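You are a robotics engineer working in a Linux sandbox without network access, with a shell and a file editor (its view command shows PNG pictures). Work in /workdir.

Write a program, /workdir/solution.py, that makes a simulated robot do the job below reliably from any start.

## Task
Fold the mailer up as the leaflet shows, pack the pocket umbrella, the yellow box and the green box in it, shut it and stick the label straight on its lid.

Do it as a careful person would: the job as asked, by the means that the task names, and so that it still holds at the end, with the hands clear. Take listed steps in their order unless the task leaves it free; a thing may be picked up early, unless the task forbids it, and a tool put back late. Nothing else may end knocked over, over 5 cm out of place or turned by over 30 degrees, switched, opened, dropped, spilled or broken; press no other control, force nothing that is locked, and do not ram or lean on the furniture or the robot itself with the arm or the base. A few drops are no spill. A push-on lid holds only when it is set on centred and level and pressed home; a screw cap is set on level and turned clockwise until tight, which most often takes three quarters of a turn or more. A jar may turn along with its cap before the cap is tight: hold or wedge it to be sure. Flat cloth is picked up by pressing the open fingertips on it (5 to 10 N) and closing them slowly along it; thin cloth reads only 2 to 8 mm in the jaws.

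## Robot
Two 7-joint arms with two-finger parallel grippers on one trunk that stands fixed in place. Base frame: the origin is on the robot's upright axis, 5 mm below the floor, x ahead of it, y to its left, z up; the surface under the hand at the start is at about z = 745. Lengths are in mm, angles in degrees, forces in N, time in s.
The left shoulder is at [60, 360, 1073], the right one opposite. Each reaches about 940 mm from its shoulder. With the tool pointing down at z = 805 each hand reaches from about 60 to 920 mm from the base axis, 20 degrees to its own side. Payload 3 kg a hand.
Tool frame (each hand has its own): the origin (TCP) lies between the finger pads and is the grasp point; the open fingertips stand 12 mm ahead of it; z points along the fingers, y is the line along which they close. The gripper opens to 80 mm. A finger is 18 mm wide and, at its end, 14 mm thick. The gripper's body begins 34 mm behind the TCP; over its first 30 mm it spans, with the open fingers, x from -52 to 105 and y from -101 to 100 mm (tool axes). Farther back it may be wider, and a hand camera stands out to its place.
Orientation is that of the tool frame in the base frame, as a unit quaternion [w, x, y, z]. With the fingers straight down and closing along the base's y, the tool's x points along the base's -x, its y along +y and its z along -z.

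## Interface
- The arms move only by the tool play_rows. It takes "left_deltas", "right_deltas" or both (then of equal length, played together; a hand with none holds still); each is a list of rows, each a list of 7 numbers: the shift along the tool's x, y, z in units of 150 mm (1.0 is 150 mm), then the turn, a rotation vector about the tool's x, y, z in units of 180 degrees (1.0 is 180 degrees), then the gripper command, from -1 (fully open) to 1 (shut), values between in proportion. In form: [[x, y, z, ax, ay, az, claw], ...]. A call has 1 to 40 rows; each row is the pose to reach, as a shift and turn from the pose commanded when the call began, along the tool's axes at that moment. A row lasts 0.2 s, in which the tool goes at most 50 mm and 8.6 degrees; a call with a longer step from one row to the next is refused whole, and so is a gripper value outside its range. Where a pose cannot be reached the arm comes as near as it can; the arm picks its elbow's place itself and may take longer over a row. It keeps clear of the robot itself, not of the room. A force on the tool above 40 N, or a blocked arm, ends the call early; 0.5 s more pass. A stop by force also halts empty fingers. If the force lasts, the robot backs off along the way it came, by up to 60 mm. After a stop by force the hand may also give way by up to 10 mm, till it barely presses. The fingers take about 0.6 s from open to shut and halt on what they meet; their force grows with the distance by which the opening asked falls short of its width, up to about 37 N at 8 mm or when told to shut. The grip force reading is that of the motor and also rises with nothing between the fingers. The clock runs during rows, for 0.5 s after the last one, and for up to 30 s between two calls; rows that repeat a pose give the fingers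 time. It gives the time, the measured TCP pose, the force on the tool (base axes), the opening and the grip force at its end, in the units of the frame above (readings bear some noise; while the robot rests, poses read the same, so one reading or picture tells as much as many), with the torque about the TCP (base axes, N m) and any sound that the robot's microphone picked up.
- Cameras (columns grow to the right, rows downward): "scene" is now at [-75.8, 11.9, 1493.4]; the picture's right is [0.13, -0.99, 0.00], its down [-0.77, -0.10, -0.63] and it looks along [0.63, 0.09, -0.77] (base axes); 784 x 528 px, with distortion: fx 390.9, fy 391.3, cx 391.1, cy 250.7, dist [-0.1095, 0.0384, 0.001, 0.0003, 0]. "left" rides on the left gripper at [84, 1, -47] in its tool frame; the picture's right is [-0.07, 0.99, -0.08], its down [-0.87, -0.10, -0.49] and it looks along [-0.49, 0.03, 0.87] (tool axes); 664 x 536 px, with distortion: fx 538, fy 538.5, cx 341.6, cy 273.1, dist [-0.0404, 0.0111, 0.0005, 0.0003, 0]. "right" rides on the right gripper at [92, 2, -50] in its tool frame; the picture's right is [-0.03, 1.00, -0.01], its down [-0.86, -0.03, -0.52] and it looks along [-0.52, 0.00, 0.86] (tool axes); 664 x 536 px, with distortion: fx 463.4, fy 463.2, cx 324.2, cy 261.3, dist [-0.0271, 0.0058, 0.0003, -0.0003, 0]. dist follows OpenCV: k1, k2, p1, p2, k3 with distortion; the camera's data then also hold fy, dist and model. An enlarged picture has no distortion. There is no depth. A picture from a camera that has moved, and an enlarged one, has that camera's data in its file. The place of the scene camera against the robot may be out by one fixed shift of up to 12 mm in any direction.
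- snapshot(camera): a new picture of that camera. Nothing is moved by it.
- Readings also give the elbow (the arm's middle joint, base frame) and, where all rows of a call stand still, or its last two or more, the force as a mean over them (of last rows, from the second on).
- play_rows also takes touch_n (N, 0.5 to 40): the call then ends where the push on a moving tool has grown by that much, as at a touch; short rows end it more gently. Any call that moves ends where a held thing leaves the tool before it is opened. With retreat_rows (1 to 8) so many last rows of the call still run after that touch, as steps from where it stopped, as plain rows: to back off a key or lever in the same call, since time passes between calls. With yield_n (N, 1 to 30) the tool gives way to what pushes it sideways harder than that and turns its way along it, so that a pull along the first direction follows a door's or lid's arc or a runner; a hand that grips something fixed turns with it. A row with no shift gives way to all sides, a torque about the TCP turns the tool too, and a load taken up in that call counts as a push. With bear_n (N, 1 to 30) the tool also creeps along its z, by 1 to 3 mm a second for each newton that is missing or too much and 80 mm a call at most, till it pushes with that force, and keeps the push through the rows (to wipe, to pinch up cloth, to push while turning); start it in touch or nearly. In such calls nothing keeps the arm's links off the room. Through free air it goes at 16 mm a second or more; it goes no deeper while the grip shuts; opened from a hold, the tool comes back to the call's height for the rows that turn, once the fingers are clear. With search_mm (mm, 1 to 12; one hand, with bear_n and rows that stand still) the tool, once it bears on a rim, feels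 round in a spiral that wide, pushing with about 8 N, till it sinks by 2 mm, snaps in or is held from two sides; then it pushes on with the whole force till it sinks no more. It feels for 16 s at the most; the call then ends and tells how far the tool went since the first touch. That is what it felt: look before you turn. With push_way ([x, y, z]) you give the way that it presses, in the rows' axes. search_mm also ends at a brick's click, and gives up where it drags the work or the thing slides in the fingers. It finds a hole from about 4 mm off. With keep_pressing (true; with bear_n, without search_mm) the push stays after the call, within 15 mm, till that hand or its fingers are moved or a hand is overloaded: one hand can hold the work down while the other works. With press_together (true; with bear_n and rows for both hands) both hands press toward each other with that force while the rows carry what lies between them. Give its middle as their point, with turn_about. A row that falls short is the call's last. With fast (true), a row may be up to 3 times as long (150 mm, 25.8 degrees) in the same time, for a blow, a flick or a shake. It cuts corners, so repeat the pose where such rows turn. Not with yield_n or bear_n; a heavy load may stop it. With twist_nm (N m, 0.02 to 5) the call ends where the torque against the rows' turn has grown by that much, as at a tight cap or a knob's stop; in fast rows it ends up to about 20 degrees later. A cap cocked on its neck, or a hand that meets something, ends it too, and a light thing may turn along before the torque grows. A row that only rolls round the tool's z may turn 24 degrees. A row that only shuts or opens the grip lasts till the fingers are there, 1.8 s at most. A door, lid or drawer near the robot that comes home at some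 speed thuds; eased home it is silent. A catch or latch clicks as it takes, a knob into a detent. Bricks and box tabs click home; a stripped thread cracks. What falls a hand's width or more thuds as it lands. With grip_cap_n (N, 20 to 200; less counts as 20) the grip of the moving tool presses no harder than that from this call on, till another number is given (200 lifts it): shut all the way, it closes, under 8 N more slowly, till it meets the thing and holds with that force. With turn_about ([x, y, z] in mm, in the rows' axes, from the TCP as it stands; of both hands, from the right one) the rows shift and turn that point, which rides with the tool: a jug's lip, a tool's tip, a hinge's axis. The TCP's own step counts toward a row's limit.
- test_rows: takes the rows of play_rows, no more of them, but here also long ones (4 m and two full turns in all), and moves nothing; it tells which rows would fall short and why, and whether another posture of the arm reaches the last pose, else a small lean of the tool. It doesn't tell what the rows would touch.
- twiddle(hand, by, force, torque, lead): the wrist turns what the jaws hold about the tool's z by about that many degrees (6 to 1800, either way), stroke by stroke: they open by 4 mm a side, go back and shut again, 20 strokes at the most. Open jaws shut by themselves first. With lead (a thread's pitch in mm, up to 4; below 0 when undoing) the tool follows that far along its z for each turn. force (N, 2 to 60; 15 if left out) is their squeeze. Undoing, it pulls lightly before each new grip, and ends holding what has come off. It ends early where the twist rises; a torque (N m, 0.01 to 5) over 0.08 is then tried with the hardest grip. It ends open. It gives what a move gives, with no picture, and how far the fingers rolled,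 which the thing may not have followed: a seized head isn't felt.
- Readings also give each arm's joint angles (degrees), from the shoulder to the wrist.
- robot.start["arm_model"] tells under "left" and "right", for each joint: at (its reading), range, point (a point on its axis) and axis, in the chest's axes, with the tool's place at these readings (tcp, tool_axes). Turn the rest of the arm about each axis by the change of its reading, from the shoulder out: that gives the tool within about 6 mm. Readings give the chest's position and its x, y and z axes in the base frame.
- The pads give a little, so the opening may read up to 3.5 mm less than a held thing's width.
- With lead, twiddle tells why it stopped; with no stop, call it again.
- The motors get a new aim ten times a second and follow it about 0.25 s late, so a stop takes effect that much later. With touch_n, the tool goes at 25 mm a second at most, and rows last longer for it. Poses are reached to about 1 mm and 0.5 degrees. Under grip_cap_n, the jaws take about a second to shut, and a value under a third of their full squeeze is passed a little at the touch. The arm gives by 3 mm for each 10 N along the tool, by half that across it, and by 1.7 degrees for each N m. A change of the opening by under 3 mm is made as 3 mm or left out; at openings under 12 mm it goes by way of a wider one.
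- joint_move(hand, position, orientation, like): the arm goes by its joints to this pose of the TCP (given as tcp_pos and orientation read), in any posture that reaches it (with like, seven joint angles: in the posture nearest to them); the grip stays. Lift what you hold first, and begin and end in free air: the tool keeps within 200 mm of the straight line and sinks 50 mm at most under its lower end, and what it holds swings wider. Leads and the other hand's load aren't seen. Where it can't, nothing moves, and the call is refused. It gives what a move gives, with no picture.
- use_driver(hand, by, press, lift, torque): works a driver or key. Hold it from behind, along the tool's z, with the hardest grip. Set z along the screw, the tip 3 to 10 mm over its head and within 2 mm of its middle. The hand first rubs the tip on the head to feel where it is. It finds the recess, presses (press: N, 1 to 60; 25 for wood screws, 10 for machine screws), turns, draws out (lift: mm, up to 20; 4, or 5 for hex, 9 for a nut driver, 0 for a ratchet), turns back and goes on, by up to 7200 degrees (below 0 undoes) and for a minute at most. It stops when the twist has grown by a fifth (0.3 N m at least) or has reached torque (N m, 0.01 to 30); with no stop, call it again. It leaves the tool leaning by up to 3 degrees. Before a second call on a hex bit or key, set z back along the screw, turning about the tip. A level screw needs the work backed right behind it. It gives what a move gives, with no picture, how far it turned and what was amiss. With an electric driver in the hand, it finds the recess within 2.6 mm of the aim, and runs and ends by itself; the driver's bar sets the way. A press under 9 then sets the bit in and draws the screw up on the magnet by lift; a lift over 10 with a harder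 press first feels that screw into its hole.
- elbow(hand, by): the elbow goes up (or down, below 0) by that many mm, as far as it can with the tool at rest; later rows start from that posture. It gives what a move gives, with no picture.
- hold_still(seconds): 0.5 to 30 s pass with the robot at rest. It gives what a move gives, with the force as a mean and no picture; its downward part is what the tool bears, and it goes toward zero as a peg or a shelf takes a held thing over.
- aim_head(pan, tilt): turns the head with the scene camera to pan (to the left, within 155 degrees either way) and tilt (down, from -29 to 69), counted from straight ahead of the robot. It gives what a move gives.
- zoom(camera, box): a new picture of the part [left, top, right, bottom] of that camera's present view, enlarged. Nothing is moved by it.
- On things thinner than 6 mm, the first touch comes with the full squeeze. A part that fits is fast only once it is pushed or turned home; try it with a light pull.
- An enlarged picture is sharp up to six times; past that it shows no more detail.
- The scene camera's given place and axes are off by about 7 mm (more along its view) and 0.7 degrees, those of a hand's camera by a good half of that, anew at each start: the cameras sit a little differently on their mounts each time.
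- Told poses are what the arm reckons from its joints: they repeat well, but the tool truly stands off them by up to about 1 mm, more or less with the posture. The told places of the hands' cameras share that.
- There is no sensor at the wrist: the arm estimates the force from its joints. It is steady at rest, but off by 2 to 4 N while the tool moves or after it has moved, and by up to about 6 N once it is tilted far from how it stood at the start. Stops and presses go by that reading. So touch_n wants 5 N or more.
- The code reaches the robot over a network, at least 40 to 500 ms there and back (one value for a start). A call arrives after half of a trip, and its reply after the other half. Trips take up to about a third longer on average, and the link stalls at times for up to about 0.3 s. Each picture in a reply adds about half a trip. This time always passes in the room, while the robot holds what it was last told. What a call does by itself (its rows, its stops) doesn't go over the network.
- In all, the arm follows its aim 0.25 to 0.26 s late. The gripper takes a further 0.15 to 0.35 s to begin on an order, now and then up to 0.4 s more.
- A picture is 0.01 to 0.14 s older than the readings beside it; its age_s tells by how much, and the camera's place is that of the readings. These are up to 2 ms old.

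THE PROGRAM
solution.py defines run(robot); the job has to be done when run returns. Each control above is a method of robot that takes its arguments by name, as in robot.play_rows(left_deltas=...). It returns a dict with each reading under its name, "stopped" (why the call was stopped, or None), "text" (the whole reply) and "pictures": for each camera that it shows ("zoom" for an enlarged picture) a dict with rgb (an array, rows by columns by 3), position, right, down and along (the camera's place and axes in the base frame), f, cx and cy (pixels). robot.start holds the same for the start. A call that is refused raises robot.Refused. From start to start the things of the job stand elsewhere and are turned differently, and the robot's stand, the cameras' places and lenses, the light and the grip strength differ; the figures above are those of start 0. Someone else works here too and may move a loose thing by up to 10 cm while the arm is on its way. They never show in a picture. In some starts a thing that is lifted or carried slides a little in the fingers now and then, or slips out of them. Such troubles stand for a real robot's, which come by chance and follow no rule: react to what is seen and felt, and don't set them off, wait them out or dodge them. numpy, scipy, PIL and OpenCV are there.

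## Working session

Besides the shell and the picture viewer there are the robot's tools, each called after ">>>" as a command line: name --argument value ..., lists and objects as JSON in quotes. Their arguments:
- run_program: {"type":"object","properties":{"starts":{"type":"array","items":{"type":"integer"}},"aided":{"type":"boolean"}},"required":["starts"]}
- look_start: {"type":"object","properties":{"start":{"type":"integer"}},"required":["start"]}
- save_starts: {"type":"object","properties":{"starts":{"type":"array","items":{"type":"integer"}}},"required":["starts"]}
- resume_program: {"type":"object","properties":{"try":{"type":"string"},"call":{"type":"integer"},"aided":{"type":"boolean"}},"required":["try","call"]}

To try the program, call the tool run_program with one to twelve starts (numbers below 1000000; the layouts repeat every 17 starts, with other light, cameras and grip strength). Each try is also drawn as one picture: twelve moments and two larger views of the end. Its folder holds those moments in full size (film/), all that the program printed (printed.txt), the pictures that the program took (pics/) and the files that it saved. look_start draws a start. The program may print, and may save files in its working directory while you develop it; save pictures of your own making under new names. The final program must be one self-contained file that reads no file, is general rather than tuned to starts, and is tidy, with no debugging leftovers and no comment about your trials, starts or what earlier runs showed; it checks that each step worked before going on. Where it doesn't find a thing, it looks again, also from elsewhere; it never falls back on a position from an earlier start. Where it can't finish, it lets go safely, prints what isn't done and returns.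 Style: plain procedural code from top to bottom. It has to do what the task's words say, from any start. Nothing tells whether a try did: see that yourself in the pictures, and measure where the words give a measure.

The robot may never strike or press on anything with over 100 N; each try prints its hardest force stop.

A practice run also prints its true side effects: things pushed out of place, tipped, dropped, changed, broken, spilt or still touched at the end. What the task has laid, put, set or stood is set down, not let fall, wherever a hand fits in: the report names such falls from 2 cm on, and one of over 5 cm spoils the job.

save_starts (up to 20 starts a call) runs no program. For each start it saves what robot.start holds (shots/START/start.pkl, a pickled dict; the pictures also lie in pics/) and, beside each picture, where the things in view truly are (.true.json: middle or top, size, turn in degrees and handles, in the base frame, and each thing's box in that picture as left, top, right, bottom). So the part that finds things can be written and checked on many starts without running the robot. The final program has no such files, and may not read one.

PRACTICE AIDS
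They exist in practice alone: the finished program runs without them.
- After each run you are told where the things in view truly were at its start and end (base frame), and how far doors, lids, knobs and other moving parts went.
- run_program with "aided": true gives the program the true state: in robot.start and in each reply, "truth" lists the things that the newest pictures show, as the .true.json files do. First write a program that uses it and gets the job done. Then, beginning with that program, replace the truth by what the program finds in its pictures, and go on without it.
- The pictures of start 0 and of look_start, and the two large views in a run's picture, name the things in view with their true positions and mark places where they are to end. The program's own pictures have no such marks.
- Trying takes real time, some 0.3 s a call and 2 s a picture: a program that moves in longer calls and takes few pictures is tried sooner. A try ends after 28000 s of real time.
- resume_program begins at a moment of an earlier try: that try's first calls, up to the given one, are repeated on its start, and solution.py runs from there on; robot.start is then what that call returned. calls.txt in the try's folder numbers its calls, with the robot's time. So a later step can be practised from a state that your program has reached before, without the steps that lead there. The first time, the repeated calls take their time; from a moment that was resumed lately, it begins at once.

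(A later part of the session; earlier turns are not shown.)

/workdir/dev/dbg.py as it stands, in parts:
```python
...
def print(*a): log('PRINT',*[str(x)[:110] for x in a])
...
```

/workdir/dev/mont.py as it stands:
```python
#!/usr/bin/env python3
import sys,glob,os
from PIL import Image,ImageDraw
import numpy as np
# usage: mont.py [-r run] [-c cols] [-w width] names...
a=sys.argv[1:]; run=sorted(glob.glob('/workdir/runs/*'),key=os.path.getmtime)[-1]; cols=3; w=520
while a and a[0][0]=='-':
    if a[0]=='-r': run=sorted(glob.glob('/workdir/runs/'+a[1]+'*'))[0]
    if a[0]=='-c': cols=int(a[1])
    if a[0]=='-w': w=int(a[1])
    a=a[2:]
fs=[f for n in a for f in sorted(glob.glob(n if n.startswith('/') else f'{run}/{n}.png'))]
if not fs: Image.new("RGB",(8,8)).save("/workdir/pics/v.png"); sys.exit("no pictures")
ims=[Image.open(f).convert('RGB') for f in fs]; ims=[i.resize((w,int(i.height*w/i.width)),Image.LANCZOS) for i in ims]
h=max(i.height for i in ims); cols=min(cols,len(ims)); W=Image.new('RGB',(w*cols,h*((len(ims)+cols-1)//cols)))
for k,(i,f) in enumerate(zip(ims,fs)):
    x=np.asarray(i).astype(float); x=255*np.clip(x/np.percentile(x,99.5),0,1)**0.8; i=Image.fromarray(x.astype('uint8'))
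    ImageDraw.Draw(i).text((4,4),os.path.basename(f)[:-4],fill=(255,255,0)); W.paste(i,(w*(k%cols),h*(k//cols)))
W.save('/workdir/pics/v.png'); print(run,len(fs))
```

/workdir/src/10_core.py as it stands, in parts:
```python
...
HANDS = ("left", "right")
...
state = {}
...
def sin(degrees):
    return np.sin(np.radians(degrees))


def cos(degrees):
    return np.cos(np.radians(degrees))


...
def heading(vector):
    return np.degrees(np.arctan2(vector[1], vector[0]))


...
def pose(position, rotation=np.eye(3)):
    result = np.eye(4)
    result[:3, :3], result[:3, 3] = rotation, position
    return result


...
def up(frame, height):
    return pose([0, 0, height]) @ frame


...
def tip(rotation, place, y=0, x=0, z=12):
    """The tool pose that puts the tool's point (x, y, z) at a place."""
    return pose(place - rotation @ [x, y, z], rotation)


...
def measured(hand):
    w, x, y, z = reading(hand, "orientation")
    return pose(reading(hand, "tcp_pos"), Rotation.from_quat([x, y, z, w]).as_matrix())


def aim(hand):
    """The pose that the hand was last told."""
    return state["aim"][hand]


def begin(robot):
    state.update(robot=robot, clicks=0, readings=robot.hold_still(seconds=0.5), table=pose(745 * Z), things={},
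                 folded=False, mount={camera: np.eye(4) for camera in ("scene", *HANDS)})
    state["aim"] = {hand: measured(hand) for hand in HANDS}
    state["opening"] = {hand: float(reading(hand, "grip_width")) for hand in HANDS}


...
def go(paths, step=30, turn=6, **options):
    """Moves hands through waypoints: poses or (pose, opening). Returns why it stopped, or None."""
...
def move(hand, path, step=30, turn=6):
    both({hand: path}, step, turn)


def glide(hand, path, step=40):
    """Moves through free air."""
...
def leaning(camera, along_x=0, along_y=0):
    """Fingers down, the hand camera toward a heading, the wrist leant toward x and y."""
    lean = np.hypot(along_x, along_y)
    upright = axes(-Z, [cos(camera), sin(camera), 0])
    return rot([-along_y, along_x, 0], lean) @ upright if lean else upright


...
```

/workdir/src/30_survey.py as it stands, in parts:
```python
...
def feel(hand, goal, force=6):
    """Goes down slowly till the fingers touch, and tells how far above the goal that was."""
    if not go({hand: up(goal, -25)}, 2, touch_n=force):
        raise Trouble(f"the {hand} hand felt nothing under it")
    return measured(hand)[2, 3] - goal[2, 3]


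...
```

```bash
cd /workdir && sed -n 112,181p src/40_start.py; cat > solution.py <<'E'
from PIL import Image
def run(robot):
    s=robot.start; print(s.get('stopped'))
    for h in('left','right'): print(h,s[h+'_tcp_pos'],s[h+'_orientation'],s[h+'_wrist_force'],s[h+'_joint angles'],s[h+'_elbow'])
    for c in('scene','left','right'): robot.snapshot(camera=c)
E
```

```text
# ---------------------------------------------------------------- turning the blank

def in_corner(corner, quarter, clear=0):
    """The shut fingers standing in the corner between an ear and a side wall, in the mailer's frame."""
    half = np.array([9, 13.8] if quarter % 2 == 0 else [13.8, 9])
    return tip(leaning(90 * quarter), np.r_[corner * ([160.5, 64.5] + half + clear), 1.3])


def best_stand(hand, corner, route):
    """For how many poses of a route the hand can stand in a corner, with what margin, and turned by how many quarters."""
    stands = []
    for quarter in range(4):
        pairs = [[frame @ in_corner(corner, quarter, clear) for clear in (0, 7)] for frame in route]
        turned, strained, room = np.transpose([(abs(twist(hand, pair[0])), strain(hand, wrist(pair[0])),
                                                hand_clearance(pair, ["label feeder"])) for pair in pairs])
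        margins = np.minimum(np.minimum(155 - turned, 30) - strained / 5, room - 5)
        count = np.argmax(np.r_[margins < 0, True])
        stands.append((count, margins[:count].min(initial=30) - turned[:count].max(initial=0) / 20, quarter))
    return max(stands)


def plan_stroke(route):
    """The longest first part of a route that two fingers can follow, and each hand's corner and turn."""
    strokes = []
    for corner in np.array([(1, 1), (1, -1), (-1, 1), (-1, -1)]):
        slants = np.array([abs(wrap(heading(frame[:2, :2] @ (corner * [170, 75])) + 90)) for frame in route])
        for limit, worth in ((72, 1), (95, 0.2)):
            if slants[0] <= limit:
                part = route[:np.argmax(np.r_[slants > limit, True])]
                counts, margins, quarters = zip(*[best_stand(hand, corner * SIDE[hand], part) for hand in HANDS])
                strokes.append((worth * min(counts) + sum(margins) / 100, route[:min(counts)],
                                {hand: (corner * SIDE[hand], quarter) for hand, quarter in zip(HANDS, quarters)}))
    _, part, stands = max(strokes, key=lambda stroke: stroke[0])
    if not part:
        raise Trouble("the hands have no room at the blank")
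    return part, stands


def push_blank(route):
    """Slides the blank between two fingers in opposite corners."""
    def stand(hand, frame, clear=0, height=0):
        return up(frame @ in_corner(*stands[hand], clear), height)

    route, stands = plan_stroke(route)
    for hand in HANDS:
        swing(hand, above(hand, stand(hand, route[0], 7), 130))
    both({hand: (above(hand, stand(hand, route[0], 7), 30), 0) for hand in HANDS})
    if not (go({hand: [stand(hand, route[0], 7, 8), stand(hand, route[0], 6), stand(hand, route[0])] for hand in HANDS}, 4)
            or go({hand: [stand(hand, frame) for frame in route] for hand in HANDS}, 15)):
        go({hand: [stand(hand, route[-1], 2), stand(hand, route[-1], 3, 8)] for hand in HANDS})
    go({hand: above(hand, aim(hand), 20) for hand in HANDS}, 7)


def turn_blank():
    for attempt in range(7):
        withdraw(*HANDS)
        state["box"], share = find_blank()
        check_box("blank", share)
        if share < 0.45:
            raise Trouble("the flat mailer was lost from sight")
        route = blank_route()
        aside, _, _, turn = flat_numbers(inv(route[-1]) @ state["box"])
        overhang = -carry(inv(state["table"]) @ state["box"], [75, -120, 0])[0]
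        if 12 < overhang < 32 and abs(aside) < 25 and abs(turn) < 5:
            return
        slack = np.array([2, 7, 0, 1])
        lag = np.clip(flat_numbers(inv(route[-4]) @ route[-1]), -slack, slack)
        push_blank(route + [route[-1] @ flat_pose(*lag)])
    raise Trouble("the blank could not be turned")
```

>>> resume_program --try "149_start243" --call 101

```text
start 243: the program ran to its end; ended at 203 s after 3 calls; force stops 1, the hardest at 77 N; side effects: none; picture: runs/155_start243/film.png
truly, at the start (base frame, mm): mailer middle [593.0, 94.0, 734.0], turned 141.0 degrees; pocket umbrella middle [637.0, 312.0, 746.0], turned -77.0 degrees; mailer inside top [590.0, 91.0, 736.0], turned 141.0 degrees; yellow box middle [490.0, 294.0, 744.0], turned -143.0 degrees; green box middle [586.0, -468.0, 746.0], turned -23.0 degrees; label middle [758.0, -387.0, 808.0], turned -117.0 degrees; mailer right front ear middle [550.0, 243.0, 734.0], turned to -0.0 degrees (shut 90.0, open 0.0); mailer right wall top middle [464.0, 197.0, 734.0], turned to 0.0 degrees (shut 90.0, open 0.0); mailer right outer wall middle [490.0, 177.0, 734.0], turned to 0.0 degrees (shut 90.0, open 0.0); mailer right inner wall middle [440.0, 217.0, 734.0], turned to 0.0 degrees (shut 90.0, open 0.0); mailer front wall middle [649.0, 164.0, 734.0], turned to 0.0 degrees (shut 90.0, open 0.0); mailer left lid wing middle [567.0, -118.0, 734.0], turned to 0.0 degrees (shut 90.0, open 0.0); mailer right back ear middle [438.0, 104.0, 734.0], turned to 0.0 degrees (shut 90.0, open 0.0); mailer left back ear middle [636.0, -55.0, 734.0], turned to 0.0 degrees (shut 90.0, open 0.0); mailer tuck flap middle [426.0, -112.0, 734.0], turned to -0.0 degrees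 (shut 90.0, open 0.0); mailer lid middle [480.0, -46.0, 734.0], turned to -0.0 degrees (shut 90.0, open 0.0)
truly, at the end (base frame, mm): mailer middle [448.0, 80.0, 735.0], turned -108.0 degrees; mailer inside top [452.0, 79.0, 736.0], turned -108.0 degrees; yellow box middle [486.0, 438.0, 744.0], turned -143.0 degrees; green box middle [553.0, -517.0, 746.0], turned -23.0 degrees; mailer right back ear middle [494.0, -68.0, 735.0], turned to 0.0 degrees (shut 90.0, open 0.0); mailer left front ear middle [402.0, 229.0, 735.0], turned to 0.3 degrees (shut 90.0, open 0.0); mailer left wall top middle [499.0, 237.0, 735.0], turned to 0.0 degrees (shut 90.0, open 0.0); mailer right wall top middle [398.0, -77.0, 735.0], turned to 0.0 degrees (shut 90.0, open 0.0); mailer left inner wall middle [508.0, 268.0, 735.0], turned to 0.0 degrees (shut 90.0, open 0.0); mailer right inner wall middle [388.0, -107.0, 735.0], turned to 0.0 degrees (shut 90.0, open 0.0); mailer left outer wall middle [489.0, 206.0, 735.0], turned to -0.0 degrees (shut 90.0, open 0.0); mailer right outer wall middle [408.0, -46.0, 735.0], turned to -0.0 degrees (shut 90.0, open 0.0); mailer right lid wing middle [586.0, -83.0, 735.0], turned to 0.0 degrees (shut 90.0, open 0.0); mailer back wall middle [535.0, 53.0, 735.0], turned to -0.0 degrees (shut 90.0, open 0.0); mailer front wall middle [362.0, 108.0, 734.0], turned to -0.0 degrees (shut 90.0, open 0.0); mailer left back ear middle [572.0, 174.0, 735.0], turned to 0.1 degrees (shut 90.0, open 0.0)
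truly, parts that move: mailer right front ear turns from 90 (shut) to 0 (open) degrees: -0 at the start, -0 to -0 on the way, 0 at the end; mailer right wall top turns from 90 (shut) to 0 (open) degrees: 0 at the start, 0 to 0 on the way, 0 at the end; mailer right outer wall turns from 90 (shut) to 0 (open) degrees: 0 at the start, -0.6 to 0 on the way, -0 at the end; mailer right inner wall turns from 90 (shut) to 0 (open) degrees: 0 at the start, 0 to 0 on the way, 0 at the end; mailer front wall turns from 90 (shut) to 0 (open) degrees: 0 at the start, 0 to 0 on the way, -0 at the end; mailer left lid wing turns from 90 (shut) to 0 (open) degrees: 0 at the start, 0 to 0 on the way, 0 at the end; mailer right back ear turns from 90 (shut) to 0 (open) degrees: 0 at the start, 0 to 0 on the way, 0 at the end; mailer left back ear turns from 90 (shut) to 0 (open) degrees: 0 at the start, 0 to 0.1 on the way, 0.1 at the end
stopped in row 37 (right hand): the force on the tool passed its limit at 77 N (the readings are from after the stop); the commanded pose is now the measured one
left [423.1, 267.7, 746.2] [-0.001, 0.131, 0.991, -0.001] [-0.2, 0.6, 1.6] [22.3, 22.4, -2.3, 155.5, 25.4, 2.5, -20.2] [243.1, 287.8, 1333.9]
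right [477.6, -105.3, 745.2] [-0.003, -0.605, 0.797, 0.002] [-1.9, -0.1, 2.0] [19.2, 30.7, 9.2, 135.4, -17.5, 15.4, -30.3] [274.0, -271.0, 1303.1]
```

```bash
cd /workdir && dev/final; ls runs/155_start243/pics; python3 dev/mont.py -c 3 -w 520 $(ls $PWD/runs/155_start243/pics/*.png | tail -3)
```

```text
129_scene.json
129_scene.png
130_left.json
130_left.png
131_right.json
131_right.png
/workdir/runs/155_start243 3
```

View /workdir/pics/v.png

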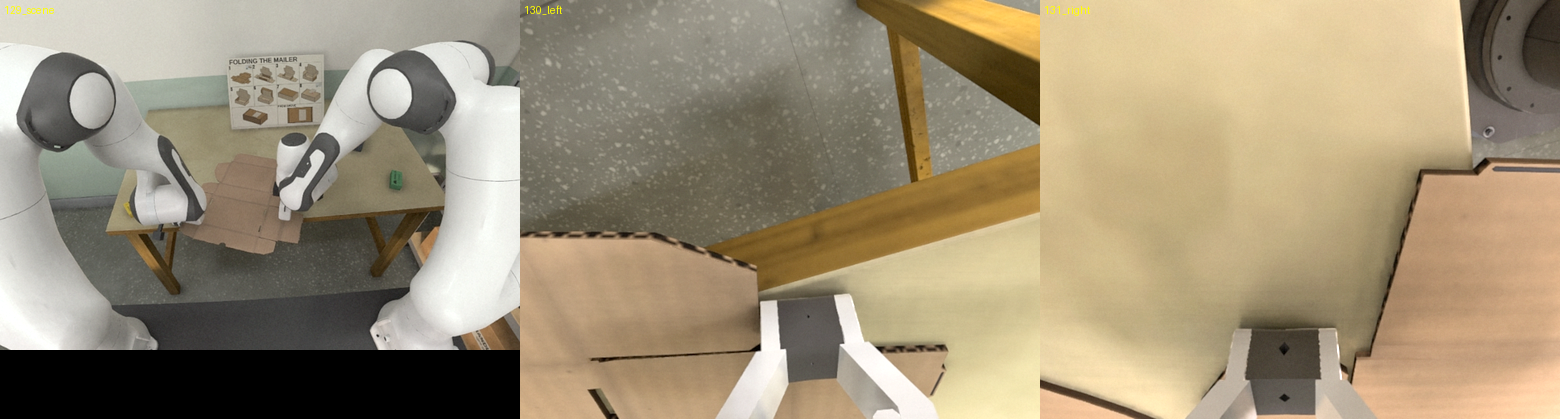

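```bash
cd /workdir && cat > dev/e37.py <<'E'
def run(robot):
    begin(robot); DBG.update(verbose=False); state['box']=pose([500,0,733]); h='right'
    go({k:up(aim(k),40) for k in HANDS},7)
    c=np.array([540,-260,733.]); R=aim(h)[:3,:3]; R=leaning(heading(R[:,0]))
    glide(h,(tip(R,c+[0,0,20]),0)); dz=feel(h,tip(R,c)); log('dz',round(dz,2)); c[2]+=dz
    for depth in(0.2,-0.4):
        for step in(14,7,4):
            o=[]
            for a in range(0,360,60):
                d=np.array([cos(a),sin(a),0])*45
                move(h,[up(aim(h),8),tip(R,c-d+[0,0,8])]); move(h,tip(R,c-d+[0,0,1.5]),3)
                s=_go({h:[tip(R,c-.3*d+[0,0,depth]),tip(R,c+d+[0,0,depth])]},step)
                m=re.search(r'at (\d+) N',s or ''); o.append(m[1] if m else f'({measured(h)[2,3]-12-c[2]:.1f})')
            log(depth,step,*o)
    move(h,up(aim(h),30))
E
dev/mk e37
```

```text
(no output)
```

>>> resume_program --try "149_start243" --call 96

```text
start 243: the program ran to its end; ended at 446 s after 113 calls; force stops 7, the hardest at 44 N; side effects: none; picture: runs/156_start243/film.png
truly, at the start (base frame, mm): mailer middle [593.0, 94.0, 734.0], turned 141.0 degrees; pocket umbrella middle [637.0, 312.0, 746.0], turned -77.0 degrees; mailer inside top [590.0, 91.0, 736.0], turned 141.0 degrees; yellow box middle [490.0, 294.0, 744.0], turned -143.0 degrees; green box middle [586.0, -468.0, 746.0], turned -23.0 degrees; label middle [758.0, -387.0, 808.0], turned -117.0 degrees; mailer right front ear middle [550.0, 243.0, 734.0], turned to -0.0 degrees (shut 90.0, open 0.0); mailer right wall top middle [464.0, 197.0, 734.0], turned to 0.0 degrees (shut 90.0, open 0.0); mailer right outer wall middle [490.0, 177.0, 734.0], turned to 0.0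 degrees (shut 90.0, open 0.0); mailer right inner wall middle [440.0, 217.0, 734.0], turned to 0.0 degrees (shut 90.0, open 0.0); mailer front wall middle [649.0, 164.0, 734.0], turned to 0.0 degrees (shut 90.0, open 0.0); mailer left lid wing middle [567.0, -118.0, 734.0], turned to 0.0 degrees (shut 90.0, open 0.0); mailer right back ear middle [438.0, 104.0, 734.0], turned to 0.0 degrees (shut 90.0, open 0.0); mailer left back ear middle [636.0, -55.0, 734.0], turned to 0.0 degrees (shut 90.0, open 0.0); mailer tuck flap middle [426.0, -112.0, 734.0], turned to -0.0 degrees (shut 90.0, open 0.0); mailer lid middle [480.0, -46.0, 734.0], turned to -0.0 degrees (shut 90.0, open 0.0)
truly, at the end (base frame, mm): mailer middle [512.0, 107.0, 735.0], turned -176.0 degrees; pocket umbrella middle [711.0, 379.0, 746.0], turned -77.0 degrees; mailer inside top [512.0, 103.0, 736.0], turned -176.0 degrees; yellow box middle [486.0, 438.0, 744.0], turned -143.0 degrees; green box middle [553.0, -517.0, 746.0], turned -23.0 degrees; label middle [758.0, -387.0, 808.0], turned -117.0 degrees; mailer tuck flap middle [530.0, -157.0, 735.0], turned to 0.0 degrees (shut 90.0, open 0.0); mailer lid middle [524.0, -72.0, 734.0], turned to 0.0 degrees (shut 90.0, open 0.0); mailer left lid wing middle [637.0, -65.0, 735.0], turned to 0.0 degrees (shut 90.0, open 0.0); label feeder middle [792.0, -404.0, 770.0], turned -117.0 degrees; mailer right lid wing middle [411.0, -81.0, 735.0], turned to 0.0 degrees (shut 90.0, open 0.0); mailer back wall middle [518.0, 17.0, 735.0], turned to -0.0 degrees (shut 90.0, open 0.0); mailer left back ear middle [645.0, 27.0, 735.0], turned to 0.0 degrees (shut 90.0, open 0.0); mailer right back ear middle [391.0, 10.0, 735.0], turned to 0.0 degrees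 (shut 90.0, open 0.0); mailer left outer wall middle [644.0, 116.0, 735.0], turned to -0.0 degrees (shut 90.0, open 0.0); mailer left wall top middle [677.0, 119.0, 735.0], turned to 0.0 degrees (shut 90.0, open 0.0)
truly, parts that move: mailer right front ear turns from 90 (shut) to 0 (open) degrees: -0 at the start, -0 to -0 on the way, 0 at the end; mailer right wall top turns from 90 (shut) to 0 (open) degrees: 0 at the start, 0 to 0 on the way, 0 at the end; mailer right outer wall turns from 90 (shut) to 0 (open) degrees: 0 at the start, -0.6 to 0 on the way, -0.6 at the end; mailer right inner wall turns from 90 (shut) to 0 (open) degrees: 0 at the start, 0 to 0 on the way, 0 at the end; mailer front wall turns from 90 (shut) to 0 (open) degrees: 0 at the start, 0 to 0 on the way, 0 at the end; mailer left lid wing turns from 90 (shut) to 0 (open) degrees: 0 at the start, 0 to 0 on the way, 0 at the end; mailer right back ear turns from 90 (shut) to 0 (open) degrees: 0 at the start, 0 to 0 on the way, 0 at the end; mailer left back ear turns from 90 (shut) to 0 (open) degrees: 0 at the start, 0 to 0 on the way, 0 at the end
```

```bash
cd /workdir && dev/final; cat runs/156_start243/log.txt | cut -c1-200
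```

```text
dz 0.2
0.2 14 44 (0.3) (0.5) (0.6) (0.7) (0.3)
0.2 7 (0.4) (-0.1) (0.3) (0.7) (0.6) (0.5)
0.2 4 (0.0) (-0.1) (0.0) (0.4) (0.5) (0.3)
-0.4 14 40 40 (0.0) (-0.2) (0.1) 40
-0.4 7 40 40 (-0.2) (-0.2) (-0.1) (-0.3)
-0.4 4 40 (-0.3) (0.0) (-0.2) (-0.1) (-0.2)
```

```bash
cd /workdir && python3 - <<'E'
f='src/40_start.py'; s=open(f).read()
old='for frame in route] for hand in HANDS}, 15)):'
assert s.count(old)==1; open(f,'w').write(s.replace(old,'for frame in route] for hand in HANDS}, 5, 2)):'))
E
dev/final && diff solution.py dev/bak/final149.py; cp solution.py dev/bak/final157.py; cp -r src dev/bak/src157; ls runs | grep -o "start[0-9]*" | sort -u | grep -c "start2[5-9][6-9]\|start2[6-9]."
```

```text
1077c1077
<             or go({hand: [stand(hand, frame) for frame in route] for hand in HANDS}, 5, 2)):
---
>             or go({hand: [stand(hand, frame) for frame in route] for hand in HANDS}, 15)):
0
```

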